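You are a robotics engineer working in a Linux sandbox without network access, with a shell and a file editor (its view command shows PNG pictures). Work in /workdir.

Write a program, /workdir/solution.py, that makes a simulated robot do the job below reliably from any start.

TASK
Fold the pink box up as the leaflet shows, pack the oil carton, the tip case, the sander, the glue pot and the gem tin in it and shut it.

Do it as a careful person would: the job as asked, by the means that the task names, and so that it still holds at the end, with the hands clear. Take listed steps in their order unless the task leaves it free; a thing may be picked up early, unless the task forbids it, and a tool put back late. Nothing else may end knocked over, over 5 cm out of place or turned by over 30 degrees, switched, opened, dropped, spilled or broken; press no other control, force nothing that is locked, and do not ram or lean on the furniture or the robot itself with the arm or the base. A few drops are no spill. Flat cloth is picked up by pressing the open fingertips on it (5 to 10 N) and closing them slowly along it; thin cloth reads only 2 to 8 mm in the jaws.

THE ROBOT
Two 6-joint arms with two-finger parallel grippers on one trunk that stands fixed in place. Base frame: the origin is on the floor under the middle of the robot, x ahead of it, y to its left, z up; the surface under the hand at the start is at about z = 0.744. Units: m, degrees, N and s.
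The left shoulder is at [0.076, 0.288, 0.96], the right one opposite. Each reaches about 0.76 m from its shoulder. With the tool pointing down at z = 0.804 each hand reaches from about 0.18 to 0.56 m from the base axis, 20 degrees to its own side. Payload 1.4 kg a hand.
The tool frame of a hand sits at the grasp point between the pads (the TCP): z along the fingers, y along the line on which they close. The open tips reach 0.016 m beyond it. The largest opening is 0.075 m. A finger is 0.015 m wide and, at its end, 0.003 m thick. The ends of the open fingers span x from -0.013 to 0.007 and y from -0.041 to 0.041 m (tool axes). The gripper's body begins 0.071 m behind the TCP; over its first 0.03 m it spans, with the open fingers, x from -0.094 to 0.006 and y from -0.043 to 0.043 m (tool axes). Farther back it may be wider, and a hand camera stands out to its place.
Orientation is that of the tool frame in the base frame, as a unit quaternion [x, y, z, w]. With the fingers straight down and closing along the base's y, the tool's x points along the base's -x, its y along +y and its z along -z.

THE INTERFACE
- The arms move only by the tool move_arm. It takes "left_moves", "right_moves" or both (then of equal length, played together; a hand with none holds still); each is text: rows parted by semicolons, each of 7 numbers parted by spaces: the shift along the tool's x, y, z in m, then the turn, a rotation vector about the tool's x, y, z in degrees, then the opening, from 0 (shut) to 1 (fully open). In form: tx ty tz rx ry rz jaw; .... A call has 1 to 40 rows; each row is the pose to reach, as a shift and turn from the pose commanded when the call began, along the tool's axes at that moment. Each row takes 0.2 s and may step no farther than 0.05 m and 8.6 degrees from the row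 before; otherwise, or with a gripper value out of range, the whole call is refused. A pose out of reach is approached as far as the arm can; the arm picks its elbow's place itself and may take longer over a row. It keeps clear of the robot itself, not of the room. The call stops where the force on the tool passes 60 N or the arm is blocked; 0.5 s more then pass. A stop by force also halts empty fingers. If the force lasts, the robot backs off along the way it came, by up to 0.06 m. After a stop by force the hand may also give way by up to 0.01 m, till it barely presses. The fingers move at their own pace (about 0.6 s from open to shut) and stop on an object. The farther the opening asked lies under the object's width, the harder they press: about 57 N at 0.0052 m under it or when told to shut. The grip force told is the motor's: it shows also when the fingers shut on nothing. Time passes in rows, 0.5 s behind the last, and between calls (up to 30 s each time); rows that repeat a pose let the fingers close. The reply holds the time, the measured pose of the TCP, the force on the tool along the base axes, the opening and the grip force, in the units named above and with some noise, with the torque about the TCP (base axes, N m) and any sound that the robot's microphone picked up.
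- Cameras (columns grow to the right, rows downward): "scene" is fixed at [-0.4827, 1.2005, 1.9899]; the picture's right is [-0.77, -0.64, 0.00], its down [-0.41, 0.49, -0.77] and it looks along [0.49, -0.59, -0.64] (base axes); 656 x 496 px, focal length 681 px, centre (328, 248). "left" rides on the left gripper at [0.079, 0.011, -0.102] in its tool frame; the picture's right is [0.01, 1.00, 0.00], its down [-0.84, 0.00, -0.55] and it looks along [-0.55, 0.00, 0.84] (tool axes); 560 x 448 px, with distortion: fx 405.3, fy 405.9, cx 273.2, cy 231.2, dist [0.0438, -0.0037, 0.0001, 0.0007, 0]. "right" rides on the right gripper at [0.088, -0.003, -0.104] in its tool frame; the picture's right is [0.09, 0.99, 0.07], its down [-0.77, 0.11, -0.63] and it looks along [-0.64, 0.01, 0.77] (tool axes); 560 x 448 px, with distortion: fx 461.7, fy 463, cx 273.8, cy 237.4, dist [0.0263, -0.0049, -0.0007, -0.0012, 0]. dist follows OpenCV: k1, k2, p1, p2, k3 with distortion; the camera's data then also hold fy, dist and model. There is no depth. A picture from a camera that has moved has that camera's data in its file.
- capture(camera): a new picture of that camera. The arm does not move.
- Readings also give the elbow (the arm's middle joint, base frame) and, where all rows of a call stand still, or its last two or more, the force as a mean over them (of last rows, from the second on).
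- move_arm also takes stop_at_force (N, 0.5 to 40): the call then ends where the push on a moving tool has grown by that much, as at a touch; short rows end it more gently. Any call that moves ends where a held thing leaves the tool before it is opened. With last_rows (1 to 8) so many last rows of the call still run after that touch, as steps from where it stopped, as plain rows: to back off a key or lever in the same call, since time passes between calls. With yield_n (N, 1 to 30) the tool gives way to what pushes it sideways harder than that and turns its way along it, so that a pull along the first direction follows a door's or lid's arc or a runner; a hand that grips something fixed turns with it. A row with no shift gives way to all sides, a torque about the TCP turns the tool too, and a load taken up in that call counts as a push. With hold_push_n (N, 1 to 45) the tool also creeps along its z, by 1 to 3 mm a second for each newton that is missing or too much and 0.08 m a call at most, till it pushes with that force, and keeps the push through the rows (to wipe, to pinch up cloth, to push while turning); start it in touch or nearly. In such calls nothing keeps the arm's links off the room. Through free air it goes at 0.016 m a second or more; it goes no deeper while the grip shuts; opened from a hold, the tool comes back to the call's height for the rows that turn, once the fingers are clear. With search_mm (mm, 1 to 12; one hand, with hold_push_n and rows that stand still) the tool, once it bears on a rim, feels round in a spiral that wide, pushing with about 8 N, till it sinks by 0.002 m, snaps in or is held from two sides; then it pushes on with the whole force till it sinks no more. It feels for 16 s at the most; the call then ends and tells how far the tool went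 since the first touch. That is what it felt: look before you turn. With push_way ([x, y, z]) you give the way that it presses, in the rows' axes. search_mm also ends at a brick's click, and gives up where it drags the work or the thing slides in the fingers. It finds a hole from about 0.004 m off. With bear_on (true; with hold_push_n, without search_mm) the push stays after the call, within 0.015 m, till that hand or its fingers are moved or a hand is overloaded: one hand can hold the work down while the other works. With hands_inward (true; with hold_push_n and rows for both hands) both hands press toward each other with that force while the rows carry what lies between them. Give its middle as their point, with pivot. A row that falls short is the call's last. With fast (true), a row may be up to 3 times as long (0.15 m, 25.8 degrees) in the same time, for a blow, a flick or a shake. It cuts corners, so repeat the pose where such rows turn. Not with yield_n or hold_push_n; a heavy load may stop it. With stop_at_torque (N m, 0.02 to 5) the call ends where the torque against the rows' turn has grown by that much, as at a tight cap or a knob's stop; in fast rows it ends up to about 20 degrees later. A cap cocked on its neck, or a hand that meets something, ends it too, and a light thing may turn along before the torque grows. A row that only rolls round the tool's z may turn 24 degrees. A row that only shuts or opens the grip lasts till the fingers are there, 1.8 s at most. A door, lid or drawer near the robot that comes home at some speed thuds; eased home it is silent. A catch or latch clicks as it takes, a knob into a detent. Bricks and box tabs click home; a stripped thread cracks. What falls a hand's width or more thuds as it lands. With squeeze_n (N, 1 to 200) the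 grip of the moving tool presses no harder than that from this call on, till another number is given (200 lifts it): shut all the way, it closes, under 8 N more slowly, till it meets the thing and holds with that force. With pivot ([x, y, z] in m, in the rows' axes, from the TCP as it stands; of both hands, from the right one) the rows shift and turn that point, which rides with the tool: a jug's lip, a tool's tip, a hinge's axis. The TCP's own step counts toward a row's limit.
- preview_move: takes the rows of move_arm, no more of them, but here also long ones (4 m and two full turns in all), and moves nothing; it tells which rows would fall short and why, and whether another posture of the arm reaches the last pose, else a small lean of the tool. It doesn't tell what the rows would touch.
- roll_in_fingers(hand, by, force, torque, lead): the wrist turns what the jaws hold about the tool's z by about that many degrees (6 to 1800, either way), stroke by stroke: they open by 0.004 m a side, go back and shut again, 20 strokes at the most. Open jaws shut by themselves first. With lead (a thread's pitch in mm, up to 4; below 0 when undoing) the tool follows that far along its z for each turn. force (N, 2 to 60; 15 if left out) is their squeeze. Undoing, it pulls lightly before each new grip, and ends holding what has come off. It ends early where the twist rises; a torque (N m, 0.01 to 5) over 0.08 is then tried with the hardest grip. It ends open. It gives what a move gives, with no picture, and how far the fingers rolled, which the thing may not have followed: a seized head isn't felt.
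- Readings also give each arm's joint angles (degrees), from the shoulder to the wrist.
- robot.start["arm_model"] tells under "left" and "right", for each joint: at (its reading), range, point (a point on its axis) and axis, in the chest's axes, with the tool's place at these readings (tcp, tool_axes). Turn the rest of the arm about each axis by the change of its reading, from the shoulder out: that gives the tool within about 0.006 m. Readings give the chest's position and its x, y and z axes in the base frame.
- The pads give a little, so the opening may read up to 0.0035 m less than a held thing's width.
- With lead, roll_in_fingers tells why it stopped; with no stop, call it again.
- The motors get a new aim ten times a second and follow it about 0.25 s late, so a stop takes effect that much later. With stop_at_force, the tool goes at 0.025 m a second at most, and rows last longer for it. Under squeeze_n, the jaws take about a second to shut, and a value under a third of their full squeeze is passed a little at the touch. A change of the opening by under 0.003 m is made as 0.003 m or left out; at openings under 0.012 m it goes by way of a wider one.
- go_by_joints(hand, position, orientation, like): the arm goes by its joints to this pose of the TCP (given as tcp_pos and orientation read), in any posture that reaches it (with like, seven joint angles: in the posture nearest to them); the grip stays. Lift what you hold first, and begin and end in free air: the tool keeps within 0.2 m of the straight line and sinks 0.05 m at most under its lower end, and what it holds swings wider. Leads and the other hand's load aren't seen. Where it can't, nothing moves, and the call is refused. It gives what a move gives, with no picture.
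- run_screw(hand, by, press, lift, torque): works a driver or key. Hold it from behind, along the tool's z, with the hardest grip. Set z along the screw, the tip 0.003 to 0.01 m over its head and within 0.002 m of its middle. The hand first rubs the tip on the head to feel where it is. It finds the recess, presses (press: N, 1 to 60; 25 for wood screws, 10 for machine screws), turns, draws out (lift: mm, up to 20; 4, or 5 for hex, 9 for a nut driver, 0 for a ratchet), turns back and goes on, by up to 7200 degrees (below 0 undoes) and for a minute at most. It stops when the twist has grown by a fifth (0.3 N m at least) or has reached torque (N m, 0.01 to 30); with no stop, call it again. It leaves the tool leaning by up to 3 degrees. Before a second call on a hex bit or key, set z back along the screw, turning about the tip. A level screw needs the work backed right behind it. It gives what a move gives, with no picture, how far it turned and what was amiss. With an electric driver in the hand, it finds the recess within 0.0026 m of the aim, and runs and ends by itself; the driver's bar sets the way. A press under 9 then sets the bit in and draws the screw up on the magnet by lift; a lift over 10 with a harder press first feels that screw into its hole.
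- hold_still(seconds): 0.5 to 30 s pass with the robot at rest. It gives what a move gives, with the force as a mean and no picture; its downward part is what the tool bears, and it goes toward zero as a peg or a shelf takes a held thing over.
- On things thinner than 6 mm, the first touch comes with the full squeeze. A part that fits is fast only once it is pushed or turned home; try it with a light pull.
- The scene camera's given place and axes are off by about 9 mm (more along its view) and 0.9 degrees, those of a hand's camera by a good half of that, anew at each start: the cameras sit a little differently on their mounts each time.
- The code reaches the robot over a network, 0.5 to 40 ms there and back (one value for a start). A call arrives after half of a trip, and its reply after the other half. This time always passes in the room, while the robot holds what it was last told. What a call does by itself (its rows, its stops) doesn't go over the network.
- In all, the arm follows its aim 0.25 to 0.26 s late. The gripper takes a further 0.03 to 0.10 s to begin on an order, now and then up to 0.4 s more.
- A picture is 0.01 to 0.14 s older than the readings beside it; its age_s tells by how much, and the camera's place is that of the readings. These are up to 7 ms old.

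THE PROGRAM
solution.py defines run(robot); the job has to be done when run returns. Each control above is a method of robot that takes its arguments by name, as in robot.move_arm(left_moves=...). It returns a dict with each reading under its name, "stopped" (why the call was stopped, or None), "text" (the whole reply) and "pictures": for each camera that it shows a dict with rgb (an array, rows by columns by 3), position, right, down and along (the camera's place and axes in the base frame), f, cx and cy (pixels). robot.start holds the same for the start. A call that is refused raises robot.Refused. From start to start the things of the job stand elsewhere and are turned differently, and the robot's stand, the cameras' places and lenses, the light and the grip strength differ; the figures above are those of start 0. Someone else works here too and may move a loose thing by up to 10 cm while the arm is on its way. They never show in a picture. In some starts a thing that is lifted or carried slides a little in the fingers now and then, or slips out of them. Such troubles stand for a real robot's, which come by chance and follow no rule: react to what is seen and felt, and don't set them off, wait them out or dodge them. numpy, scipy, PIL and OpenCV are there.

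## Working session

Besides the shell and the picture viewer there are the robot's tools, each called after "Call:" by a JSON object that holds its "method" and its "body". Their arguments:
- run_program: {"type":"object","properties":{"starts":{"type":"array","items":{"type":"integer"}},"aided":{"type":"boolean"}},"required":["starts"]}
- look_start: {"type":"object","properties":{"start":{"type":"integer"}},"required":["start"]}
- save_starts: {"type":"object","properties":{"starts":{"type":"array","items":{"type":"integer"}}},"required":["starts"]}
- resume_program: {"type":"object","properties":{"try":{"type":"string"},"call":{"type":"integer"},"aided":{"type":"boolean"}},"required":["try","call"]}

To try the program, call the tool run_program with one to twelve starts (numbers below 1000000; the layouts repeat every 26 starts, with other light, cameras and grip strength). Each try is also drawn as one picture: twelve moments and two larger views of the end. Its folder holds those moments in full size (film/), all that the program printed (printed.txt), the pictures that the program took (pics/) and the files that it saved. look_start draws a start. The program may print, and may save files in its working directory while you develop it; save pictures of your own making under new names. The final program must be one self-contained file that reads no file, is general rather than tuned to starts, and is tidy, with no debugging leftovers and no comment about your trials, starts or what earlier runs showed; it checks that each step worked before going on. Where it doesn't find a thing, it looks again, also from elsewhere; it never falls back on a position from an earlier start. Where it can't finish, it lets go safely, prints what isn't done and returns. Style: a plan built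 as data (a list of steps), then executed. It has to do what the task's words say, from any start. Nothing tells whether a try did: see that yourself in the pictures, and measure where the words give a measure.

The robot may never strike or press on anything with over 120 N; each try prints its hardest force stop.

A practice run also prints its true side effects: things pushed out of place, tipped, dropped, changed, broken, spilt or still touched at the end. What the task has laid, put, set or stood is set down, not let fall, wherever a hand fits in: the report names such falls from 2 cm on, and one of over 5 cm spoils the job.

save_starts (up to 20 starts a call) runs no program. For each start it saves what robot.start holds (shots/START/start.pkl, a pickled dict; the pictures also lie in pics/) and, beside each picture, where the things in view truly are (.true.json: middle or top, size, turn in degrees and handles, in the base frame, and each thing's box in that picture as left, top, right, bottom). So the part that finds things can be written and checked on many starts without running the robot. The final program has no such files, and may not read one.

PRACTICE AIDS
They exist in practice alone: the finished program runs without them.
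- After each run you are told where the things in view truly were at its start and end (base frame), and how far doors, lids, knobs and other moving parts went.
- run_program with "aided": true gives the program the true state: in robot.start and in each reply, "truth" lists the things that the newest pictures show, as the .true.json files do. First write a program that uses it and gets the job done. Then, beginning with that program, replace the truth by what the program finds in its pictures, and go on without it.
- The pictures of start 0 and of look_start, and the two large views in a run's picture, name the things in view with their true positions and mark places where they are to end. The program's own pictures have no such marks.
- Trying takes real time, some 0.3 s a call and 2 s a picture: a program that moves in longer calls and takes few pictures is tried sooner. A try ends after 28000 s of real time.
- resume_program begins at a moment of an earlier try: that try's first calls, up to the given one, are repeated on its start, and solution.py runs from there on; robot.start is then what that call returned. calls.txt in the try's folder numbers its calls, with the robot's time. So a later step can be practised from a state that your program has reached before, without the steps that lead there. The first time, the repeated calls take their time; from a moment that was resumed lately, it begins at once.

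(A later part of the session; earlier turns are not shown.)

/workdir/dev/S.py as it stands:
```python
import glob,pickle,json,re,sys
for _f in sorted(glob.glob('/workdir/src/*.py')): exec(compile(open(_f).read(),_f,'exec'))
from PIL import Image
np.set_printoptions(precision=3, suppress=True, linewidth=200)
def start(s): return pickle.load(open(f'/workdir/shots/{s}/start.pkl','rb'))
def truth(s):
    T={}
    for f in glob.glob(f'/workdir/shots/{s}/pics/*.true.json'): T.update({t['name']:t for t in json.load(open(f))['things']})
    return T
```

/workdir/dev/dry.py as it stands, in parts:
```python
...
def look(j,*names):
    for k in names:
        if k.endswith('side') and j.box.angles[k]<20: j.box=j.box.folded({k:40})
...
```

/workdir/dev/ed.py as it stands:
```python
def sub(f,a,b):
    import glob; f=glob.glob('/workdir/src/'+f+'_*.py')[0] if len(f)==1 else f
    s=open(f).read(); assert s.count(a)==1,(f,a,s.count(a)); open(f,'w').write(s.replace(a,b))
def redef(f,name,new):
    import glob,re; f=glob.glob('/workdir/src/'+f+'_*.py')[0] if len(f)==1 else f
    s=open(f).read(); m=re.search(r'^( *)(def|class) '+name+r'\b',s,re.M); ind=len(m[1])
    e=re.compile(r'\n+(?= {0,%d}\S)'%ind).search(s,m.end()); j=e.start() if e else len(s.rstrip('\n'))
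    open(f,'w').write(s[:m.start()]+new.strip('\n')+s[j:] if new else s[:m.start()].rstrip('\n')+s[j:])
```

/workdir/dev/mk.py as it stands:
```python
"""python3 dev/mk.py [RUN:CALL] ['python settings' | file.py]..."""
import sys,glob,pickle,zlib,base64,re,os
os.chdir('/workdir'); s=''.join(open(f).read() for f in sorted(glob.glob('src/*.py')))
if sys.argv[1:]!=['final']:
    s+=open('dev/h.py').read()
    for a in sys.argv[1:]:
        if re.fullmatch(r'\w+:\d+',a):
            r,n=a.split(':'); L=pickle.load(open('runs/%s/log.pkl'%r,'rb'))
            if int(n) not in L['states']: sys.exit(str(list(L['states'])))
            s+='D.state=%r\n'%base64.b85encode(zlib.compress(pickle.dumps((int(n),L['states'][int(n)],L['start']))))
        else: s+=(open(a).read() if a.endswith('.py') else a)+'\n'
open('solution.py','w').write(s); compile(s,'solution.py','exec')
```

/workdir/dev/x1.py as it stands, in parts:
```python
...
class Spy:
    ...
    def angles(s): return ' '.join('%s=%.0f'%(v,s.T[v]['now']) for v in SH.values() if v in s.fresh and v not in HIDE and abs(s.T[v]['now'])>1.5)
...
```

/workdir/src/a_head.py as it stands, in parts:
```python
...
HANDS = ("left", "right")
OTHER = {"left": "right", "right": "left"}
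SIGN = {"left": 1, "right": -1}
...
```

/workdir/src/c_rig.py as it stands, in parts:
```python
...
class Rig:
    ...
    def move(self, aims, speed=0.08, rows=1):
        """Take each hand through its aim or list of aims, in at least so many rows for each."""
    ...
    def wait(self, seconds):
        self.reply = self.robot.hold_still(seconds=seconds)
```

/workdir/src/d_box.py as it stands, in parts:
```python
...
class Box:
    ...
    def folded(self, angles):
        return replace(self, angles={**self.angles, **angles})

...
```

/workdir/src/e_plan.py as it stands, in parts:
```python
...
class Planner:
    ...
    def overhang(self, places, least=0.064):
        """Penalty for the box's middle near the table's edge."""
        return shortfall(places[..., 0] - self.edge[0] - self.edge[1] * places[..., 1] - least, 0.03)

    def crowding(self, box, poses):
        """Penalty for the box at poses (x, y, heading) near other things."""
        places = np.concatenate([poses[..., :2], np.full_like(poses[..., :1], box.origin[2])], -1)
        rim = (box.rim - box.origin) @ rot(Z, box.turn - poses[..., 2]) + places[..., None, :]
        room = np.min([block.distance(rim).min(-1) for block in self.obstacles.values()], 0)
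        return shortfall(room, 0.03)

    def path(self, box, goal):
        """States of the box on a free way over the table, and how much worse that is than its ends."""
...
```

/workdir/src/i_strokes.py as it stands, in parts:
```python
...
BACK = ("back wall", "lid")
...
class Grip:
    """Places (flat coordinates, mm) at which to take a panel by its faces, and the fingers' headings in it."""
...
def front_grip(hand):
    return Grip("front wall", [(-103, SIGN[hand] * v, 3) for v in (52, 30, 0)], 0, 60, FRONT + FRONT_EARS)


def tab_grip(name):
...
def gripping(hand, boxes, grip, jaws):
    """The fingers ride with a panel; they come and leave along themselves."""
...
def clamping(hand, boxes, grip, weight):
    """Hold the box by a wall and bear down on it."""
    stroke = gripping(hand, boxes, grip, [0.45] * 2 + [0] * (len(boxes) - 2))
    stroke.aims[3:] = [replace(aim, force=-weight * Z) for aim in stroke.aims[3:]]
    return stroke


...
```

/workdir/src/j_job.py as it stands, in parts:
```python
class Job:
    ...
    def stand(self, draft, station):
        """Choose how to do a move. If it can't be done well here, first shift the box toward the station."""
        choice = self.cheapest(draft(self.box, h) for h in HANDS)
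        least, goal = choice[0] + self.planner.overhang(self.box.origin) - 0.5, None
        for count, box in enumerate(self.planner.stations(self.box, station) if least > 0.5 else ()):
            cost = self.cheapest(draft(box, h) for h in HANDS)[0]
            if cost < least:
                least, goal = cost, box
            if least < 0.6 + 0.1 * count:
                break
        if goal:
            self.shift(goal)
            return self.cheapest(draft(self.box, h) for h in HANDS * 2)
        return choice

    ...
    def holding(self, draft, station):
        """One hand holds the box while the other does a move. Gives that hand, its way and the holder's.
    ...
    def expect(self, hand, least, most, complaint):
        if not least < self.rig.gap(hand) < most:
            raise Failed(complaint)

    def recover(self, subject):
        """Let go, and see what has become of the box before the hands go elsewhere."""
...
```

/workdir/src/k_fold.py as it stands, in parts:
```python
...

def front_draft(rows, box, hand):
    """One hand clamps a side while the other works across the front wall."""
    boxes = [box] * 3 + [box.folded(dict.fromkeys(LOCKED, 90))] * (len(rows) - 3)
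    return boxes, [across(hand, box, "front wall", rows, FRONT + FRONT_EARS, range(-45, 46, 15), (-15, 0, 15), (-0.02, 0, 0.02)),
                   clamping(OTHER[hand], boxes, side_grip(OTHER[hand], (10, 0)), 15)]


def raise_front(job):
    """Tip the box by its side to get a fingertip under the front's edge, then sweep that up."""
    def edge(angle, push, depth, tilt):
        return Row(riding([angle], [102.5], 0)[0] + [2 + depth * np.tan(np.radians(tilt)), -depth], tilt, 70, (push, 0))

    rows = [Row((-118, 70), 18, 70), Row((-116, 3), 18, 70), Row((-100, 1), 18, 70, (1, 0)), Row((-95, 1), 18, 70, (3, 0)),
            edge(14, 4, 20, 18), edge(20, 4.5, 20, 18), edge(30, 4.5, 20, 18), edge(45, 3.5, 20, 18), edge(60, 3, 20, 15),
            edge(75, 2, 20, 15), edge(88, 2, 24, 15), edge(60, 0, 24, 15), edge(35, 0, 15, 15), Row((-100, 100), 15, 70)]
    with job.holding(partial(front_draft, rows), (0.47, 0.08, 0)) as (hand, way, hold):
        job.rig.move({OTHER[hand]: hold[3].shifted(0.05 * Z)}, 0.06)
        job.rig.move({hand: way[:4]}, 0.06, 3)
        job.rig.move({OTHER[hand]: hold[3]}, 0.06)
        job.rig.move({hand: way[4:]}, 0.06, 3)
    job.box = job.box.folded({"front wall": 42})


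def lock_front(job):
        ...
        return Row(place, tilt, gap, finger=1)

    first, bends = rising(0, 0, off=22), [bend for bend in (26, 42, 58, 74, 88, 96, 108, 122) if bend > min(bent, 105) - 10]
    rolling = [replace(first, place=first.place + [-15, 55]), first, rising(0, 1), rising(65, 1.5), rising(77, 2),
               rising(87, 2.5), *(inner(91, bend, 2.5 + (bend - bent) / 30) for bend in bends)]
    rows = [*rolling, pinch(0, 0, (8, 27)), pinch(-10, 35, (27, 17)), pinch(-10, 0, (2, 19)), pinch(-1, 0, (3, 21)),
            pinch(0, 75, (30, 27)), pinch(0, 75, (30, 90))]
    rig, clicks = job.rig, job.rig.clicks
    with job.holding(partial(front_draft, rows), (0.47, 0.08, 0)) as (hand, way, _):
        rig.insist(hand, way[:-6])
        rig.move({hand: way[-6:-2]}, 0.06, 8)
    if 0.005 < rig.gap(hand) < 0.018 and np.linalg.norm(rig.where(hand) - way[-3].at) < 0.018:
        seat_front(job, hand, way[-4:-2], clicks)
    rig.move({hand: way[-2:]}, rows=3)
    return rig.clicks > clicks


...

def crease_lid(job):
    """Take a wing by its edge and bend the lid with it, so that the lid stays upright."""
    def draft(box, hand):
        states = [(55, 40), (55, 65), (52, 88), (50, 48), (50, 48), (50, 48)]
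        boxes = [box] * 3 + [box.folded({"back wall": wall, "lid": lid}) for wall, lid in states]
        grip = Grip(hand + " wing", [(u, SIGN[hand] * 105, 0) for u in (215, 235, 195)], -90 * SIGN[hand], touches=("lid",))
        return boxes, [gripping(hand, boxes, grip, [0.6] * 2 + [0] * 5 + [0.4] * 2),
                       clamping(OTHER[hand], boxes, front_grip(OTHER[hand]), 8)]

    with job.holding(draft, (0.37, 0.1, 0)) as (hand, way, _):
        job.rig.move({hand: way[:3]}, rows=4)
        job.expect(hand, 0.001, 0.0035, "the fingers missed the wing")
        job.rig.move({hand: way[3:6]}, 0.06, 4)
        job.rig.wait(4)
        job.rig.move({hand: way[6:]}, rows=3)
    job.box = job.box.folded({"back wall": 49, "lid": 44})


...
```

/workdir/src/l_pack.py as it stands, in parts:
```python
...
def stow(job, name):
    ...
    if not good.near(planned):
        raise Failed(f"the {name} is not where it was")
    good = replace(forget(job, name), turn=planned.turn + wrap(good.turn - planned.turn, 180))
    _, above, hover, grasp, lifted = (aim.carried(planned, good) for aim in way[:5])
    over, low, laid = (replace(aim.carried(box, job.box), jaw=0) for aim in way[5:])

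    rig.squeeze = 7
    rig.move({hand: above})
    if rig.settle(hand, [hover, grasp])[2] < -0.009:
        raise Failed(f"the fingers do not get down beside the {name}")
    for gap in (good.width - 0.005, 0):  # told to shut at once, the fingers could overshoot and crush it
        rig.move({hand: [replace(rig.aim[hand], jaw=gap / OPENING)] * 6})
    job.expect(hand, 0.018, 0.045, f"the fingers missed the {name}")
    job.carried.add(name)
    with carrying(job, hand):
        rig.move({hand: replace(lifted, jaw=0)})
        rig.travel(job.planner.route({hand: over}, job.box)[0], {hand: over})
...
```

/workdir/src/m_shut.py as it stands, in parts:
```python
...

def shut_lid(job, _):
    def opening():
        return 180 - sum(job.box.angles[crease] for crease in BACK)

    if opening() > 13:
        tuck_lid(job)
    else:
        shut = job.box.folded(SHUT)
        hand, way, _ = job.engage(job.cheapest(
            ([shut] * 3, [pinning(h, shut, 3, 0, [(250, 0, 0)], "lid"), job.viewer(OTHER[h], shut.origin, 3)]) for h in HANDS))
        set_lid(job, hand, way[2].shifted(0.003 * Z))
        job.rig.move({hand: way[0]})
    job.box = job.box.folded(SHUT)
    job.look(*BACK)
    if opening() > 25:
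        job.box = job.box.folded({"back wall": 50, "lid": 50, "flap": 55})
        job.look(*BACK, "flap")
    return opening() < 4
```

Call:
{"method": "run_program", "body": {"starts": [68,44,59], "aided": true}}

```text
start 68: the program ran to its end; ended at 82 s after 96 calls; force stops 0; side effects: none; picture: runs/146_start68/film.png
truly, at the start (base frame, m): pink box middle [0.443, 0.248, 0.735], turned -100.0 degrees; oil carton middle [0.475, 0.006, 0.753], turned 3.0 degrees; pink box inside top [0.445, 0.248, 0.737], turned -100.0 degrees; tip case middle [0.451, -0.056, 0.75], turned 158.0 degrees; sander middle [0.409, -0.113, 0.752], turned -175.0 degrees; glue pot middle [0.366, -0.218, 0.751], turned -100.0 degrees; gem tin middle [0.434, -0.16, 0.752], turned 41.0 degrees; pink box front wall middle [0.344, 0.265, 0.735], turned to -0.0 degrees (shut 90.0, open 0.0); pink box wall top middle [0.317, 0.27, 0.735], turned to -0.0 degrees (shut 90.0, open 0.0); pink box right front ear middle [0.321, 0.147, 0.735], turned to -0.0 degrees (shut 90.0, open 0.0); pink box inner wall middle [0.29, 0.275, 0.735], turned to -0.0 degrees (shut 90.0, open 0.0); pink box right side middle [0.422, 0.129, 0.735], turned to 0.0 degrees (shut 90.0, open 0.0); kit goods board middle [0.435, -0.109, 0.738], turned -17.0 degrees; pink box left front ear middle [0.363, 0.384, 0.735], turned to -0.0 degrees (shut 90.0, open 0.0); pink box left side middle [0.464, 0.367, 0.735], turned to 0.0 degrees (shut 90.0, open 0.0); pink box back wall middle [0.542, 0.23, 0.735], turned to -0.0 degrees (shut 90.0, open 0.0)
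truly, at the end (base frame, m): pink box middle [0.443, 0.248, 0.735], turned -100.0 degrees; oil carton middle [0.472, 0.035, 0.753], turned -2.0 degrees; pink box inside top [0.445, 0.248, 0.737], turned -100.0 degrees; tip case middle [0.451, -0.055, 0.75], turned 158.0 degrees; pink box right back ear middle [0.521, 0.112, 0.735], turned to 0.0 degrees (shut 90.0, open 0.0); kit goods board middle [0.435, -0.108, 0.738], turned -17.0 degrees; pink box right side middle [0.422, 0.129, 0.735], turned to 0.0 degrees (shut 90.0, open 0.0); pink box left front ear middle [0.363, 0.384, 0.735], turned to -0.0 degrees (shut 90.0, open 0.0); pink box front wall middle [0.344, 0.265, 0.735], turned to -0.0 degrees (shut 90.0, open 0.0); pink box wall top middle [0.317, 0.27, 0.735], turned to -0.0 degrees (shut 90.0, open 0.0); pink box right lid wing middle [0.62, 0.105, 0.735], turned to 0.0 degrees (shut 90.0, open 0.0); pink box inner wall middle [0.29, 0.275, 0.735], turned to -0.0 degrees (shut 90.0, open 0.0); pink box left side middle [0.464, 0.367, 0.735], turned to 0.0 degrees (shut 90.0, open 0.0); pink box right front ear middle [0.321, 0.147, 0.735], turned to -0.0 degrees (shut 90.0, open 0.0); pink box back wall middle [0.542, 0.23, 0.735], turned to -0.0 degrees (shut 90.0, open 0.0); pink box lid middle [0.636, 0.214, 0.735], turned to -0.0 degrees (shut 90.0, open 0.0)
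truly, parts that move: pink box front wall turns from 90 (shut) to 0 (open) degrees: -0 at the start, -0 to -0 on the way, -0 at the end; pink box wall top turns from 90 (shut) to 0 (open) degrees: -0 at the start, -0 to -0 on the way, -0 at the end; pink box right front ear turns from 90 (shut) to 0 (open) degrees: -0 at the start, -0 to -0 on the way, -0 at the end; pink box inner wall turns from 90 (shut) to 0 (open) degrees: -0 at the start, -0 to -0 on the way, -0 at the end; pink box right side turns from 90 (shut) to 0 (open) degrees: 0 at the start, 0 to 0 on the way, 0 at the end; pink box left front ear turns from 90 (shut) to 0 (open) degrees: -0 at the start, -0 to -0 on the way, -0 at the end; pink box left side turns from 90 (shut) to 0 (open) degrees: 0 at the start, 0 to 0 on the way, 0 at the end; pink box back wall turns from 90 (shut) to 0 (open) degrees: -0 at the start, -0 to -0 on the way, -0 at the end

start 44: the program ran to its end; ended at 125 s after 132 calls; force stops 0; side effects: none; picture: runs/146_start44/film.png
truly, at the start (base frame, m): pink box middle [0.424, 0.254, 0.744], turned -100.0 degrees; oil carton middle [0.626, -0.046, 0.761], turned 86.0 degrees; pink box inside top [0.426, 0.253, 0.746], turned -100.0 degrees; tip case middle [0.578, -0.074, 0.76], turned -89.0 degrees; sander middle [0.507, -0.103, 0.761], turned -74.0 degrees; glue pot middle [0.402, -0.1, 0.761], turned -8.0 degrees; gem tin middle [0.463, -0.101, 0.761], turned -28.0 degrees; pink box right front ear middle [0.303, 0.152, 0.744], turned to -0.0 degrees (shut 90.0, open 0.0); pink box right side middle [0.404, 0.135, 0.744], turned to 0.0 degrees (shut 90.0, open 0.0); pink box front wall middle [0.325, 0.271, 0.744], turned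 to -0.0 degrees (shut 90.0, open 0.0); pink box wall top middle [0.298, 0.275, 0.744], turned to -0.0 degrees (shut 90.0, open 0.0); pink box inner wall middle [0.271, 0.28, 0.744], turned to -0.0 degrees (shut 90.0, open 0.0); kit goods board middle [0.515, -0.09, 0.748], turned -81.0 degrees; pink box right back ear middle [0.502, 0.118, 0.744], turned to 0.0 degrees (shut 90.0, open 0.0); pink box back wall middle [0.523, 0.237, 0.744], turned to -0.0 degrees (shut 90.0, open 0.0); pink box left front ear middle [0.344, 0.39, 0.744], turned to -0.0 degrees (shut 90.0, open 0.0)
truly, at the end (base frame, m): pink box middle [0.424, 0.254, 0.744], turned -100.0 degrees; oil carton middle [0.652, -0.078, 0.761], turned 102.0 degrees; pink box inside top [0.426, 0.253, 0.746], turned -100.0 degrees; tip case middle [0.578, -0.074, 0.76], turned -89.0 degrees; sander middle [0.507, -0.102, 0.761], turned -74.0 degrees; gem tin middle [0.463, -0.101, 0.761], turned -28.0 degrees; kit goods board middle [0.516, -0.09, 0.748], turned -81.0 degrees; pink t-shirt middle [0.794, -0.192, 0.786], its own corners (two of the hem, then the upper outer ends) [[0.7, -0.203, 0.746], [0.803, -0.173, 0.744], [0.717, -0.323, 0.755], [0.723, -0.134, 0.744]], the middle of its top edge [0.905, -0.22, 0.747], 12% lying open; pink box front wall middle [0.325, 0.271, 0.744], turned to -0.0 degrees (shut 90.0, open 0.0); pink box wall top middle [0.298, 0.275, 0.744], turned to -0.0 degrees (shut 90.0, open 0.0); pink box left front ear middle [0.344, 0.39, 0.744], turned to -0.0 degrees (shut 90.0, open 0.0); pink box right lid wing middle [0.602, 0.111, 0.744], turned to 0.0 degrees (shut 90.0, open 0.0); pink box inner wall middle [0.271, 0.28, 0.744], turned to -0.0 degrees (shut 90.0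, open 0.0); pink box left side middle [0.445, 0.373, 0.744], turned to 0.0 degrees (shut 90.0, open 0.0); pink box right back ear middle [0.502, 0.118, 0.744], turned to 0.0 degrees (shut 90.0, open 0.0); pink box right front ear middle [0.303, 0.152, 0.744], turned to -0.0 degrees (shut 90.0, open 0.0)
truly, parts that move: pink box right front ear turns from 90 (shut) to 0 (open) degrees: -0 at the start, -0 to -0 on the way, -0 at the end; pink box right side turns from 90 (shut) to 0 (open) degrees: 0 at the start, 0 to 0 on the way, 0 at the end; pink box front wall turns from 90 (shut) to 0 (open) degrees: -0 at the start, -0 to -0 on the way, -0 at the end; pink box wall top turns from 90 (shut) to 0 (open) degrees: -0 at the start, -0 to -0 on the way, -0 at the end; pink box inner wall turns from 90 (shut) to 0 (open) degrees: -0 at the start, -0 to -0 on the way, -0 at the end; pink box right back ear turns from 90 (shut) to 0 (open) degrees: 0 at the start, 0 to 0 on the way, 0 at the end; pink box back wall turns from 90 (shut) to 0 (open) degrees: -0 at the start, -0 to -0 on the way, -0 at the end; pink box left front ear turns from 90 (shut) to 0 (open) degrees: -0 at the start, -0 to -0 on the way, -0 at the end

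start 59: the program ran to its end; ended at 77 s after 87 calls; force stops 0; side effects: kit oil broken; picture: runs/146_start59/film.png
truly, at the start (base frame, m): pink box middle [0.393, 0.118, 0.743], turned -94.0 degrees; oil carton middle [0.419, -0.286, 0.761], turned 7.0 degrees; pink box inside top [0.395, 0.118, 0.745], turned -94.0 degrees; tip case middle [0.385, -0.242, 0.76], turned 12.0 degrees; sander middle [0.383, -0.169, 0.76], turned -157.0 degrees; glue pot middle [0.345, -0.136, 0.76], turned 142.0 degrees; gem tin middle [0.349, -0.086, 0.76], turned -23.0 degrees; kit goods board middle [0.37, -0.194, 0.746], turned -163.0 degrees; pink box right front ear middle [0.282, 0.005, 0.743], turned to -0.0 degrees (shut 90.0, open 0.0); pink box wall top middle [0.265, 0.127, 0.743], turned to -0.0 degrees (shut 90.0, open 0.0); pink box front wall middle [0.293, 0.125, 0.743], turned to -0.0 degrees (shut 90.0, open 0.0); pink box inner wall middle [0.238, 0.129, 0.743], turned to -0.0 degrees (shut 90.0, open 0.0); pink box right side middle [0.384, -0.002, 0.743], turned to 0.0 degrees (shut 90.0, open 0.0); pink box right back ear middle [0.484, -0.01, 0.743], turned to 0.0 degrees (shut 90.0, open 0.0); pink box left front ear middle [0.3, 0.246, 0.743], turned to -0.0 degrees (shut 90.0, open 0.0); pink box back wall middle [0.494, 0.11, 0.743], turned to -0.0 degrees (shut 90.0, open 0.0)
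truly, at the end (base frame, m): pink box middle [0.393, 0.118, 0.743], turned -94.0 degrees; oil carton middle [0.424, -0.294, 0.761], turned 7.0 degrees; pink box inside top [0.395, 0.118, 0.745], turned -94.0 degrees; tip case middle [0.385, -0.242, 0.76], turned 12.0 degrees; sander middle [0.383, -0.17, 0.76], turned -157.0 degrees; glue pot middle [0.345, -0.137, 0.76], turned 142.0 degrees; gem tin middle [0.349, -0.087, 0.76], turned -23.0 degrees; kit goods board middle [0.371, -0.195, 0.746], turned -164.0 degrees; pink box left front ear middle [0.3, 0.246, 0.743], turned to -0.0 degrees (shut 90.0, open 0.0); pink box left side middle [0.402, 0.238, 0.743], turned to 0.0 degrees (shut 90.0, open 0.0); pink box front wall middle [0.293, 0.125, 0.743], turned to -0.0 degrees (shut 90.0, open 0.0); pink box wall top middle [0.265, 0.127, 0.743], turned to -0.0 degrees (shut 90.0, open 0.0); pink box inner wall middle [0.238, 0.129, 0.743], turned to -0.0 degrees (shut 90.0, open 0.0); pink box left back ear middle [0.502, 0.231, 0.743], turned to 0.0 degrees (shut 90.0, open 0.0); pink box back wall middle [0.494, 0.11, 0.743], turned to -0.0 degrees (shut 90.0, open 0.0); pink t-shirt middle [0.692, -0.299, 0.785], its own corners (two of the hem, then the upper outer ends) [[0.598, -0.3, 0.745], [0.703, -0.282, 0.743], [0.602, -0.422, 0.754], [0.628, -0.235, 0.743]], the middle of its top edge [0.799, -0.339, 0.746], 12% lying open
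truly, parts that move: pink box right front ear turns from 90 (shut) to 0 (open) degrees: -0 at the start, -0 to -0 on the way, -0 at the end; pink box wall top turns from 90 (shut) to 0 (open) degrees: -0 at the start, -0 to -0 on the way, -0 at the end; pink box front wall turns from 90 (shut) to 0 (open) degrees: -0 at the start, -0 to -0 on the way, -0 at the end; pink box inner wall turns from 90 (shut) to 0 (open) degrees: -0 at the start, -0 to -0 on the way, -0 at the end; pink box right side turns from 90 (shut) to 0 (open) degrees: 0 at the start, 0 to 0 on the way, 0 at the end; pink box right back ear turns from 90 (shut) to 0 (open) degrees: 0 at the start, 0 to 0 on the way, 0 at the end; pink box left front ear turns from 90 (shut) to 0 (open) degrees: -0 at the start, -0 to -0 on the way, -0 at the end; pink box back wall turns from 90 (shut) to 0 (open) degrees: -0 at the start, -0 to -0 on the way, -0 at the end
```

```bash
cd /workdir && for r in runs/146_*; do echo "-- $r"; sed -n '/== end/,$p' $r/log.txt | sed 's/ *settle[^\\]*\\//' | grep -v -E "sight|== |^$"| cut -c1-120 | head -24; done
```

```text
-- runs/146_start44
effort 1.5586148440275376
29.7/4.6 G 12,20 w29.6 c0.0 29.7/4.5 29.7/4.3 -5,1,74 0
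30.1/6.5 G 12,20 w30.3 c0.0 30.1/6.8 30.1/7.0 1,0,69 1
30.1/6.9 G 12,20 w28.9 c0.0 30.1/7.2 30.1/6.9 -1,3,69 1
23.1/0.1 G 12,20 w28.5 c0.0 0.0/29.6 0.0/28.9 22,6,0 0
-- runs/146_start59
effort 0.30438152713972644
26.6/7.9 G 0,10 w29.5 c0.0 26.6/7.5 26.6/7.8 0,-3,71 1
  !! 80 heard: crack stopped in row 4 (right hand): the held thing left the tool; the commanded pose is now the measured
23.8/0.2 G 0,10 w28.7 c0.0 18.6/8.9 18.6/9.5 1,-3,70 0
-- runs/146_start68
effort 0.04534299156456641
28.8/10.2 G 0,-20 w30.8 c0.0 28.8/10.8 28.8/10.4 0,2,68 0
  !! 91 stopped in row 7 (right hand): the held thing left the tool; the commanded pose is now the measured one
29.2/6.7 G 0,-20 w30.9 c0.0 29.2/6.9 0.0/42.5 -4,22,0 0
```

```bash
cd /workdir; grep -B1 "do not get down" runs/136_start74/log.txt | grep settle | cut -c1-60 | head -8; cat dev/dry.py | head -60; cat tmp/p6.py; grep -n "^def gripping" -B32 -A52 src/i_strokes.py
```

```text
    settle 1,0,-8 e 0,0,7 \
    settle 2,1,-8 e -0,-0,8 \
    settle 1,0,-8 e 0,-1,7 \
    settle -8,4,-8 e 5,-3,11 \
    settle 2,-1,-8 e -1,0,8 \
    settle 1,1,-8 e -0,-0,8 \
    settle 2,-0,-8 e -1,0,9 \
    settle 2,-0,-8 e -0,0,7 \
"""kinematic dry run: python3 dev/dry.py START.. ; perfect robot and eyes"""
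import os,sys; os.environ['OMP_NUM_THREADS']=os.environ['OPENBLAS_NUM_THREADS']='1'
exec(open('/workdir/dev/S.py').read()); import time
class Fake:
    class Refused(Exception): pass
    def __init__(s,n): s.start=start(n); s.r={k:v for k,v in s.start.items()}; s.r.update(stopped=None,text='click')
    def move_arm(s,**kw):
        s.r=dict(s.r)
        for h in HANDS:
            rows=kw[h+'_moves'].split(';'); v=np.array(rows[-1].split(),float); R=Rotation.from_quat(s.r[h+'_orientation'])
            s.r[h+'_tcp_pos']=s.r[h+'_tcp_pos']+R.apply(v[:3]); s.r[h+'_orientation']=(R*Rotation.from_rotvec(np.radians(v[3:6]))).as_quat(); s.r[h+'_gripper_width']=max(v[6]*.075,.0034)
        s.r['t']+=.2*len(rows)+.5; return s.r
    def hold_still(s,seconds): s.r['t']+=seconds; return s.r
    def preview_move(s,**kw): return {'text':''}
    def capture(s,camera): return s.start
def S(a,k=1,d=0): return ','.join(('%.'+str(d)+'f')%(x*k) for x in np.ravel(a))
_h=open('/workdir/dev/h.py').read(); exec(_h[_h.index('def plain('):_h.index('class Spy')])
def world(n):
    j=Job(Fake(n)); j.T=truth(n); W=fancy(pickle.load(open('/workdir/dev/worlds.pkl','rb'))[n]); j.adopt(W['box'],1)
    j.planner.obstacles,j.planner.edge=W['obst'],W['edge']; j.achieved.add('blank'); return j
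def look(j,*names):
    for k in names:
        if k.endswith('side') and j.box.angles[k]<20: j.box=j.box.folded({k:40})
Job.look=look; Job.glance=look
OUT=[]; _e=Job.engage; _s=Job.shift; _r=Planner.ranking; _st=Job.stand
def ranking(p,*a):
    p.n=getattr(p,'n',0)+1; p.c=9
    for r in _r(p,*a): p.c=r[0]; yield r
def engage(j,c): OUT.append('%s%.1f'%(list(c[2] or '-')[0][0],c[0])); return _e(j,c)
def shift(j,g): OUT.append('[%s,%.0f'%(S(g.origin[:2],100),g.turn)); _s(j,g); OUT[-1]+=']'
Planner.ranking,Job.engage,Job.shift=ranking,engage,shift
def why(j,boxes,strokes):
    c,ways=next(j.planner.ranking(boxes,strokes)); B={}; P=j.planner; print('cost %.2f'%c)
    for s in strokes:
        h=s.hand; arm=j.rig.arm[h]; out=[]; B[h]=[]
        for a,box in zip(ways[h],boxes):
            q,room=arm.inverse(*a.pose); bl=arm.balls(q,a.jaw); B[h].append(bl); cl=P.clearance(bl,box,s.touches); J=np.minimum(q-arm.limits[:,0],arm.limits[:,1]-q)
            out.append((room,J.argmin()+1 if abs(J.min()-room)<1e-6 else 0,cl.min()*1000,cl.argmin(),1000*min((k.distance(bl)-Arm.RADII).min() for k in P.BODY)))
        o=np.array(out); i,k,m=o[:,0].argmin(),o[:,2].argmin(),o[:,4].argmin()
        print('   ',h,'z',S(ways[h][1].axes[:,2],1,1),'x',S(ways[h][1].axes[:,0],1,1),'room %.0f J%d @%d'%(o[i,0],o[i,1],i),'clear %.0f ball%d @%d'%(o[k,2],o[k,3],k),'body %.0f @%d'%(o[m,4],m))
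    if len(B)>1: g=P.gap(*map(np.array,B.values())); print('    gap %.0f @%d'%(g.min()*1000,g.argmin()))
    return ways
def dry(n):
    j=world(n); t=time.time(); OUT.clear()
    for step in [s for s in PLAN[1:] if s.subject not in GOODS]:
        OUT.append('|'+''.join(w[0] for w in step.subject.upper().split()))
        try:
            for _ in range(4 if 'side' in step.subject else 1): step.attempt(j,step.subject)
        except Failed as e: OUT.append('FAIL'); j.box=j.box.folded({'back wall':49,'lid':44} if step.subject=='back wall' else dict.fromkeys(FRONT if step.subject=='front wall' else [step.subject],88))
        j.achieved.add(step.subject)
    print(n,*OUT,'n%d cpu%.0f t%.0f mb%d'%(j.planner.n,time.time()-t,j.rig.reply['t'],__import__('resource').getrusage(0).ru_maxrss/1000),flush=True)
if __name__=='__main__' and sys.argv[0].endswith('dry.py'):
    import multiprocessing as mp; mp.Pool(2).map(dry,list(map(int,sys.argv[1:])),1)
exec(open('/workdir/dev/dry.py').read().split("if __name__")[0])
def mk(which):
    def draft(box,hand):
        wall,lid,flap=(box.angles[n] for n in BACK+('flap',))
        boxes=[box]*3+[box.folded({"back wall":a,"flap":flap-b}) for a,b in ((40,10),(62,20),(84,30),(42,0),(42,0),(42,0))]
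        return boxes,[gripping(hand,boxes,tab_grip("flap"),[0.6]*2+[0]*5+[0.4]*2),clamping(OTHER[hand],boxes,front_grip(OTHER[hand]) if which==0 else side_grip(OTHER[hand],(0,15,-15,-30)),12)]
    return draft
def one(a):
    run,st=a
    P=pickle.load(open('/workdir/runs/%s/log.pkl'%run,'rb')); j=world(int(run[9:])%26)
    setstate(j,[e for e in P['log'] if e['step']==st][0]['state']); j.planner.shunned=[]; o=[]
    for ang in ((20,35),(8,14)):
        b0=j.box.folded(dict(zip(BACK,ang)))
        for b in [b0]+[next(j.planner.stations(b0,w)) for w in ((0.37,0.11,70),(0.45,0.15,30),(0.4,0.1,0),(0.42,0.15,-30))]:
            o.append('(%s,%.0f) '%(S(b.origin[:2],100),b.turn)+'/'.join(','.join('%.1f'%j.choose(*mk(w)(b,h))[0] for h in HANDS) for w in (0,1)).replace('inf','-'))
        o.append('\n   ')
    print(run,*o,flush=True)
import multiprocessing as mp; mp.Pool(2).map(one,[('136_start75','lid'),('136_start74','tip case'),('136_start61','lid'),('136_start71','lid'),('136_start68','lid'),('136_start52','lid')],1)
26-    panel: str
27-    spots: list
28-    way: float
29-    spread: float = 40
30-    touches: tuple = ()
31-
32-    def candidates(self):
33-        spot, turn, flip = grid(range(len(self.spots)), np.arange(-self.spread, self.spread + 1, 10), (1, -1))
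34-        z, y = rot(Z, self.way + turn) @ X, np.outer(flip, Z)
35-        return np.array(self.spots)[spot] / 1000, np.stack([np.cross(y, z), y, z], -1), (turn / 80) ** 2 + 0.03 * spot
36-
37-
38-def side_grip(side, places=(0, 15, -15)):
39-    return Grip(side + " side", [(u, SIGN[side] * 119, 0) for u in places], -90 * SIGN[side],
40-                touches=(side + " front ear", side + " back ear"))
41-
42-
43-def front_grip(hand):
44-    return Grip("front wall", [(-103, SIGN[hand] * v, 3) for v in (52, 30, 0)], 0, 60, FRONT + FRONT_EARS)
45-
46-
47-def tab_grip(name):
48-    if name == "flap":
49-        return Grip(name, [(281, v, 0) for v in (0, 30, -30, 55, -55)], 180, 70, ("lid",))
50-    sign = SIGN[name.split()[0]]
51-    if name in SIDES:
52-        return side_grip(name.split()[0])
53-    if "wing" in name:
54-        return Grip(name, [(230, sign * 117, 0)], -140 * sign, 50, ("lid",))
55-    return Grip(name, [(114 * PANELS[name].way[0], sign * 124, 0)], -90 * sign)
56-
57-
58:def gripping(hand, boxes, grip, jaws):
59-    """The fingers ride with a panel; they come and leave along themselves."""
60-    flat, local, cost = grip.candidates()
61-    aims = [Aim(box.place(grip.panel, flat), box.frame(grip.panel)[0] @ local, jaw) for box, jaw in zip(boxes, jaws)]
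62-    for end in (0, -1):
63-        aims[end] = backed(aims[end]) if aims[end].jaw else aims[end]
64-    return Stroke(hand, aims, cost, (grip.panel, *grip.touches))
65-
66-
67-def clamping(hand, boxes, grip, weight):
68-    """Hold the box by a wall and bear down on it."""
69-    stroke = gripping(hand, boxes, grip, [0.45] * 2 + [0] * (len(boxes) - 2))
70-    stroke.aims[3:] = [replace(aim, force=-weight * Z) for aim in stroke.aims[3:]]
71-    return stroke
72-
73-
74-def pinning(hand, box, count, weight, spots, panel="floor"):
75-    """Press down on a level panel with shut fingertips."""
76-    spot, lean, yaw = grid(range(len(spots)), range(len(LEANS)), range(-180, 180, 30))
77-    aim = Aim(box.place(panel, np.array(spots) / 1000)[spot] + CARD / 2 * Z, leaning(lean, yaw), 0, -weight * Z)
78-    aims = [aim.shifted(0.07 * Z), aim.shifted(0.012 * Z), replace(aim, force=-3 * Z)] + [aim] * (count - 3)
79-    below = [name for name in PANELS if box.frame(name)[0][2, 2] > 0.96 or panel == "lid"]
80-    return Stroke(hand, aims, 0.3 * (LEANS[lean, 1] / 100) ** 2, tuple(below))
81-
82-
83-def seating(hand, box):
84-    """Press on the double wall's inner edge, with the fingertips' ends lying across it."""
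85-    stroke = pinning(hand, box, 4, 32, [(-132, SIGN[hand] * v, 0) for v in (40, 60, 80)], "wall top")
86-    askew = stroke.aims[0].axes[..., 1] @ box.frame("floor")[0][:, 0]
87-    return replace(stroke, cost=4 * stroke.cost + 3 * askew ** 2, touches=LOCKED)
88-
89-
90-def staying(hand, aim, count, touches):
91-    return Stroke(hand, [replace(aim, at=aim.at[None], axes=aim.axes[None])] * count, np.zeros(1), touches)
92-
93-
94-def propping(hand, box, leant, count, weight):
95-    """Pin the floor from where the gripper's body stops the lid, once that leans as in the second state."""
96-    stroke = pinning(hand, box, count, weight, [(0, v, 0) for v in (0, 30, -30)])
97-    (turn, shift), back, (tcp, axes) = leant.frame("lid"), box.frame("floor")[0][:, 0], stroke.aims[-1].pose
98-    balls = (tcp[:, None] + Arm.GRIPPER[:, :3] @ np.swapaxes(axes, 1, 2) - shift) @ turn
99-    room = np.where(balls[..., 0] < 0.275, balls[..., 2] - Arm.GRIPPER[:, 3], 1).min(1) / -(back @ turn[:, 2])
100-    return replace(stroke, aims=[replace(aim, at=aim.at + np.outer(room, back)) for aim in stroke.aims], boxes=[box] * count,
101-                   cost=stroke.cost + ((room - 0.06) / 0.08) ** 2 + 100 * (room > 0.064))
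102-
103-
104-def sliding(hand, boxes):
105-    """Open fingertips press on the flat blank and take it along."""
106-    azimuth, tilt, roll = grid(range(-180, 180, 10), (0, 10, 20, 30, 45), (0, 180))
107-    force = 4.5 * unit(boxes[-1].origin - boxes[0].origin) - 12 * Z
108-    aims = [Aim(box.place("floor", [0.04, 0, CARD / 2]), attitude(azimuth, tilt, roll), 1, force) for box in boxes]
109-    aims[2] = replace(aims[2], force=force * Z)
110-    for k, height in ((0, 0.07), (1, 0.012), (-2, 0.012), (-1, 0.07)):
```

```bash
cd /workdir && python3 - <<'E'
import sys; sys.path.insert(0,'dev')
from ed import *
sub('l','< -0.009:','< -0.011:')
redef('k','crease_lid','''def lead_lid(job, grips, states, weight, station):
    """Take a tab of the lid by its edge, and lead the back wall, the lid and the flap through these angles."""
    def draft(box, hand):
        boxes = [box] * 3 + [box.folded(dict(zip((*BACK, "flap"), state))) for state in states + states[-1:] * 2]
        return boxes, [gripping(hand, boxes, grips[hand], [0.6] * 2 + [0] * 5 + [0.4] * 2),
                       clamping(OTHER[hand], boxes, front_grip(OTHER[hand]), weight)]

    with job.holding(draft, station) as (hand, way, _):
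        job.rig.move({hand: way[:3]}, rows=4)
        job.expect(hand, 0.001, 0.0035, "the fingers missed the " + grips[hand].panel)
        job.rig.move({hand: way[3:6]}, 0.06, 4)
        job.rig.wait(4)
        job.rig.move({hand: way[6:]}, rows=3)


def crease_lid(job):
    """Bend the lid by a wing, so that it stays upright."""
    grips = {h: Grip(h + " wing", [(u, SIGN[h] * 105, 0) for u in (215, 235, 195)], -90 * SIGN[h], touches=("lid",)) for h in HANDS}
    lead_lid(job, grips, [(55, 40), (55, 65), (52, 88), (50, 48)], 8, (0.37, 0.1, 0))
    job.box = job.box.folded({"back wall": 49, "lid": 44})''')
sub('m','''def shut_lid(job, _):''','''def lift_lid(job):
    """Raise a back wall that has sunk, by the flap."""
    lid, flap = max(job.box.angles["lid"], 30), job.box.angles["flap"]
    states = [(wall, lid, flap - unbent) for wall, unbent in ((40, 10), (62, 20), (86, 30), (43, 0))]
    try:
        lead_lid(job, dict.fromkeys(HANDS, tab_grip("flap")), states, 12, (0.42, 0.15, 20))
        job.box = job.box.folded({"back wall": 43})
        job.look(*BACK, "flap")
    except Failed:  # it may yet be tucked in as it is
        job.recover("flap")


def shut_lid(job, _):''')
sub('m','''    if opening() > 13:
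        tuck_lid''','''    if opening() > 112:
        lift_lid(job)
    if opening() > 13:
        tuck_lid''')
sub('k','def front_draft(rows, box, hand):','def front_draft(rows, yaws, box, hand):')
sub('k','range(-45, 46, 15), (-15, 0, 15), (-0.02','range(-45, 46, 15), yaws, (-0.02')
sub('k','''partial(front_draft, rows), (0.47, 0.08, 0)) as (hand, way, hold)''','''partial(front_draft, rows, (-15, 0, 15)), (0.47, 0.08, 0)) as (hand, way, hold)''')
sub('k','''partial(front_draft, rows), (0.47, 0.08, 0)) as (hand, way, _)''','''partial(front_draft, rows, (-5, 0, 5)), (0.47, 0.08, 0)) as (hand, way, _)''')
sub('j','''        least, goal = choice[0] + self.planner.overhang(self.box.origin) - 0.5, None
''','''        here = np.r_[self.box.origin[:2], self.box.turn]
        least, goal = choice[0] + self.planner.overhang(here) + min(self.planner.crowding(self.box, here), 1) - 0.5, None
''')
E
timeout 550 python3 dev/dry.py 22 23 16 19 13 0 2>&1 | sed 's/.*|\(LBE\)/\1/' | cut -c1-330; python3 dev/mk.py 136_start75:1 | cut -c1-10; grep "^== " runs/136_start75/log.txt | tail -4
```

```text
LBE l0.3 l0.5 |FW r0.2 [40,20,10 l0.1] r1.0 |BW [38,22,40 l0.1] l2.9 l0.7 |LW [48,22,30 l0.1] l0.5 [38,20,20 l0.2] l0.5 |RW [40,18,0 l0.3] r0.1 [38,20,-10 l0.2] r0.3 |F r0.7 |L [38,18,80 l0.5] r0.2 n206 cpu81 t882 mb200
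LBE [44,18,0 l0.1] l0.1 l0.1 |FW r0.5 r0.6 |BW [46,26,-20 l0.1] r1.5 r0.1 |LW [46,20,30 l0.2] l0.2 [30,14,20 l0.5] l0.2 |RW [38,18,0 l0.3] r0.2 [32,16,-30 l0.3] r0.3 |F [36,16,30 l0.6] l0.7 |L [36,18,70 r0.2] r0.2 n218 cpu92 t885 mb200
LBE l0.2 l0.4 |FW l0.2 r1.0 |BW r2.6 r0.1 |LW [44,20,20 l0.2] l0.3 [38,18,20 r0.2] l0.5 |RW [38,18,0 r0.1] r0.3 [38,20,-10 r0.2] r0.4 |F r0.8 |L [44,16,80 l0.6] r0.5 n168 cpu79 t840 mb204
LBE l0.1 l0.4 |FW l0.3 [50,12,10 l0.1] r0.3 |BW [38,30,-20 l0.0] r1.4 r0.1 |LW [44,14,20 l0.3] l0.2 l1.0 |RW [32,20,10 l0.3] r0.5 [38,20,-20 r0.2] r0.3 |F r0.7 |L [38,18,70 l0.3] r0.5 n186 cpu82 t826 mb200
LBE l0.1 l0.1 |FW r0.2 r0.2 |BW [38,20,-20 l0.0] r1.6 r0.1 |LW [38,8,0 r0.2] l0.6 l1.0 |RW r0.3 [36,10,-20 l0.2] r0.3 |F r0.5 |L [36,10,70 r0.4] r0.2 n124 cpu55 t703 mb200
LBE l0.1 l0.1 |FW r0.2 r0.2 |BW [40,28,-40 l0.0] r1.7 r0.8 |LW [40,12,0 l0.3] l0.4 [38,12,20 r0.1] l0.2 |RW [40,12,0 r0.1] r0.3 [38,14,-20 r0.2] r0.4 |F r0.5 |L [38,12,70 r0.3] r0.1 n192 cpu81 t864 mb204
== glue pot #836 t1106 cpu145
== gem tin #862 t1143 cpu148
== lid #910 t1194 cpu152
== end #1065 t1484 cpu227[0, 49, 72, 93, 116, 144, 167, 187, 206, 226, 246, 264, 284, 304, 324, 344, 362, 386, 441, 464, 484, 502, 520, 540, 560, 580, 598, 618, 640, 660, 684, 704, 750, 776, 811, 836, 862, 885, 910, 935, 963, 969, 984, 999, 1014, 1029, 1044, 1059, 1065]
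```

```bash
cd /workdir && python3 dev/mk.py 136_start75:910 'D.verbose=("lead_lid",); D.brief=True; D.snap=("scene",)'
```

```text
(no output)
```

Call:
{"method": "resume_program", "body": {"try": "136_start75", "call": 910, "aided": true}}

```text
start 75: the program ran to its end; ended at 2500 s after 598 calls; force stops 0; side effects: none; picture: runs/147_start75/film.png
truly, at the start (base frame, m): pink box middle [0.378, 0.195, 0.743], turned -90.0 degrees; oil carton middle [0.448, -0.096, 0.76], turned -19.0 degrees; pink box inside top [0.38, 0.195, 0.745], turned -90.0 degrees; tip case middle [0.476, -0.049, 0.759], turned 174.0 degrees; sander middle [0.483, 0.014, 0.76], turned 16.0 degrees; glue pot middle [0.426, -0.236, 0.759], turned 151.0 degrees; gem tin middle [0.474, -0.175, 0.76], turned -121.0 degrees; pink box front wall middle [0.278, 0.194, 0.743], turned to -0.0 degrees (shut 90.0, open 0.0); pink box right side middle [0.379, 0.074, 0.743], turned to 0.0 degrees (shut 90.0, open 0.0); pink box wall top middle [0.25, 0.194, 0.743], turned to -0.0 degrees (shut 90.0, open 0.0); pink box back wall middle [0.479, 0.195, 0.743], turned to -0.0 degrees (shut 90.0, open 0.0); pink box right front ear middle [0.277, 0.073, 0.743], turned to -0.0 degrees (shut 90.0, open 0.0); pink box inner wall middle [0.223, 0.193, 0.743], turned to -0.0 degrees (shut 90.0, open 0.0); pink box left side middle [0.378, 0.315, 0.743], turned to 0.0 degrees (shut 90.0, open 0.0); kit goods board middle [0.469, -0.105, 0.746], turned -1.0 degrees; pink box right back ear middle [0.48, 0.075, 0.743], turned to 0.0 degrees (shut 90.0, open 0.0)
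truly, at the end (base frame, m): pink box middle [0.343, 0.121, 0.743], turned -1.0 degrees; oil carton middle [0.397, 0.154, 0.753], turned 177.0 degrees; pink box inside top [0.343, 0.122, 0.745], turned -1.0 degrees; tip case middle [0.308, 0.105, 0.753], turned -7.0 degrees; sander middle [0.307, 0.165, 0.754], turned -8.0 degrees; glue pot middle [0.402, 0.097, 0.753], turned -36.0 degrees; gem tin middle [0.369, 0.104, 0.754], turned -26.0 degrees; pink box lid flap middle [0.345, 0.18, 0.934], turned to 23.3 degrees (shut 90.0, open 0.0); pink box lid middle [0.346, 0.21, 0.85], turned to 53.7 degrees (shut 90.0, open 0.0); pink box left lid wing middle [0.253, 0.194, 0.848], turned to 90.6 degrees (shut 90.0, open 0.0); pink box right lid wing middle [0.437, 0.189, 0.848], turned to 90.7 degrees (shut 90.0, open 0.0); pink box wall top middle [0.342, 0.047, 0.792], turned to 84.4 degrees (shut 90.0, open 0.0); pink box inner wall middle [0.342, 0.051, 0.768], turned to 94.7 degrees (shut 90.0, open 0.0); pink box front wall middle [0.342, 0.044, 0.767], turned to 89.4 degrees (shut 90.0, open 0.0); pink box left front ear middle [0.274, 0.049, 0.768], turned to 89.6 degrees (shut 90.0, open 0.0); pink box left side middle [0.247, 0.123, 0.767], turned to 89.3 degrees (shut 90.0, open 0.0)
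truly, parts that move: pink box front wall turns from 90 (shut) to 0 (open) degrees: -0 at the start, -0.2 to 91.4 on the way, 89.4 at the end; pink box right side turns from 90 (shut) to 0 (open) degrees: 0 at the start, 0 to 145.4 on the way, 89.6 at the end; pink box wall top turns from 90 (shut) to 0 (open) degrees: -0 at the start, -0 to 98 on the way, 84.4 at the end; pink box back wall turns from 90 (shut) to 0 (open) degrees: -0 at the start, -0.6 to 90.7 on the way, 85.6 at the end; pink box right front ear turns from 90 (shut) to 0 (open) degrees: -0 at the start, -25.9 to 172 on the way, 89.6 at the end; pink box inner wall turns from 90 (shut) to 0 (open) degrees: -0 at the start, -0 to 119.5 on the way, 94.7 at the end; pink box left side turns from 90 (shut) to 0 (open) degrees: 0 at the start, 0 to 142.6 on the way, 89.3 at the end; pink box right back ear turns from 90 (shut) to 0 (open) degrees: 0 at the start, -25.8 to 172 on the way, 89.9 at the end
```

```bash
cd /workdir; ls runs | tail -1; cat runs/147*/log.txt | tr '\n' '~' | sed 's/\\~ */| /g' | tr '~' '\n' | cut -c1-400 | head -50
```

```text
147_start75
== lid #910 t1194 cpu1
 > lead_lid #910
  .stand left 1.2,-,1.2,-,1.2,- rej0 2s
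     0,-1,-0 LS=90 RS=90 RBE=94 FW=89 WT=86 LID=34 LW=94 RW=93 FL=54 | 1,-1,-1  | 1,-4,-3  | glance v6 0.85 (319,142,20) d 2,-2,1,0.4 LS=90/90 RS=90/90 LFE=90/? RFE=90/90 LBE=94/? RBE=94/94 FW=90/90 WT=90/86 IW=90/? BW=16/? LID=31/34 LW=96/94 RW=90/93 FL=54/54
     -0,0,-1 RFE=90 | -2,2,0  | 1,2,-0 LID=42 | 0,2,-1 FL=40 | -1,3,-3 LID=47 FL=29 | 2,4,-3 LID=50 FL=20 | -1,5,-2 LID=44 FL=51 | 0,1,-1 LID=41 FL=47 | 1,1,0 LID=37 | 1,0,1  | 1,-1,0  | -1,0,-0  | look v21 0.89 (318,142,20) d 1,-2,1,0.1 LBE=93/94 BW=31/? LID=34/37 RW=95/93 FL=48/46
 > tuck_draft #957
  shift to 360,160 80
  look v24 0.90 (356,162,80) d 0,-2,1,-0.0 LFE=90/90 IW=90/95
  .stand right -,-,-,0.9,-,-,-,-,-,3.6,-,-,0.1,0.3,-,0.3,0.1,-,0.9,-,0.9 rej4 8s
  look v27 0.75 (359,159,78) d 1,-4,1,-0.9 LBE=88/88 BW=46/? LID=60/55 RW=86/93 FL=87/28
  look v30 0.83 (359,162,79) d 1,-1,1,-0.0 BW=53/? LID=56/55 RW=91/93 FL=27/28
 > tuck_draft #1025
  .stand right -,0.9 rej0 0s
  look v33 0.65 (344,126,84) d 1,-5,2,-0.7 RBE=88/? BW=44/? RW=82/92 FL=89/24
  look v36 0.72 (344,127,85) d 1,-4,2,-0.1 LBE=85/89 LID=61/53 LW=90/92 RW=88/92 FL=85/24
  look v39 0.79 (344,127,85) d 1,-4,2,0.5 RBE=85/? RW=91/92 FL=17/24
 > tuck_draft #1073
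  shift to 360,160 80
  look v42 0.84 (358,158,80) d 1,-2,2,-0.8 LBE=89/89 BW=48/50 LID=57/53 FL=20/24
  .stand right -,1.7,-,1.8,-,-,-,-,-,5.5,-,5.3,-,-,-,2.0,-,-,-,-,-,-,-,- rej8 10s
  look v45 0.64 (341,115,91) d 2,-5,2,-0.9 RW=84/92 FL=95/23
  look v48 0.63 (340,119,92) d 1,-1,2,-0.5 RBE=88/? BW=53/? LID=50/54 RW=89/92
  look v51 0.84 (339,118,92) d 0,-2,2,-0.3 LBE=86/89 LID=53/54 FL=23/23
 > tuck_draft #1159
  shift to 360,160 80
  look v54 0.85 (357,157,80) d 1,-3,2,-0.8 LBE=89/89 BW=48/50 LID=57/54 FL=20/23
  .stand right -,1.1,-,1.3,-,-,-,-,-,5.5,-,5.0,-,-,-,1.8,-,-,4.4,3.1,0.7,0.5,0.1,- rej7 11s
  look v57 0.63 (343,124,86) d 2,-3,2,-0.9 BW=51/? LID=50/54 RW=84/91 FL=91/24
  look v60 0.68 (343,125,86) d 2,-2,2,-0.6 BW=55/? LID=47/54 RW=90/91 FL=77/24
  look v63 0.81 (343,124,87) d 2,-3,2,-0.0 BW=51/? LID=53/54 RW=93/91 FL=13/24
 > tuck_draft #1244
  shift to 360,160 80
  look v66 0.87 (358,157,80) d 2,-2,2,-0.6 LW=94/91 FL=20/24
  .stand right -,1.9,-,2.0,-,5.5,-,-,-,5.3,-,5.3,-,-,-,2.2,-,-,-,-,-,-,-,- rej8 11s
  look v69 0.63 (345,117,89) d 2,-4,2,-1.0 RW=89/91 FL=86/23
  look v72 0.71 (344,118,90) d 1,-3,2,-0.3 LBE=86/88 LID=57/54 LW=92/91
  look v75 0.85 (344,119,90) d 1,-2,2,-0.1 LID=53/54 RW=92/91 FL=22/23
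 > tuck_draft #1332
  shift to 360,160 80
  look v78 0.83 (356,155,80) d 1,-3,2,-0.7 LBE=89/88 BW=48/50 LID=56/53 RW=89/91
  .stand right -,1.2,-,1.4,-,-,-,-,-,5.5,-,5.1,-,-,-,1.8,-,-,-,-,4.2,3.2,0.6,0.4 rej7 9s
  look v81 0.64 (343,115,89) d 2,-5,2,-0.9 RBE=83/? LW=95/91 RW=86/91 FL=92/23
  look v84 0.69 (343,118,90) d 2,-2,2,-0.5 RBE=89/? BW=55/? LID=48/54 LW=90/91 RW=90/91 FL=76/23
  look v87 0.81 (342,117,90) d 1,-3,3,0.1 LBE=86/88 BW=50/? LID=55/54 FL=23/23
 > tuck_draft #1417
  shift to 360,160 80
  look v90 0.83 (357,156,80) d 0,-2,3,-0.1 LBE=89/88
  .stand right -,1.2,-,1.3,-,-,-,-,-,5.5,-,5.0,-,-,-,1.8,-,-,-,-,4.0,3.0,0.6,0.5 rej7 11s
  look v93 0.65 (344,114,88) d 1,-7,3,-1.1 RBE=85/? BW=42/? LID=61/54 RW=81/91 FL=86/23
  look v96 0.68 (345,119,88) d 2,-2,3,-0.8 RBE=89/? BW=51/? LID=52/54 LW=86/91 RW=86/91
```

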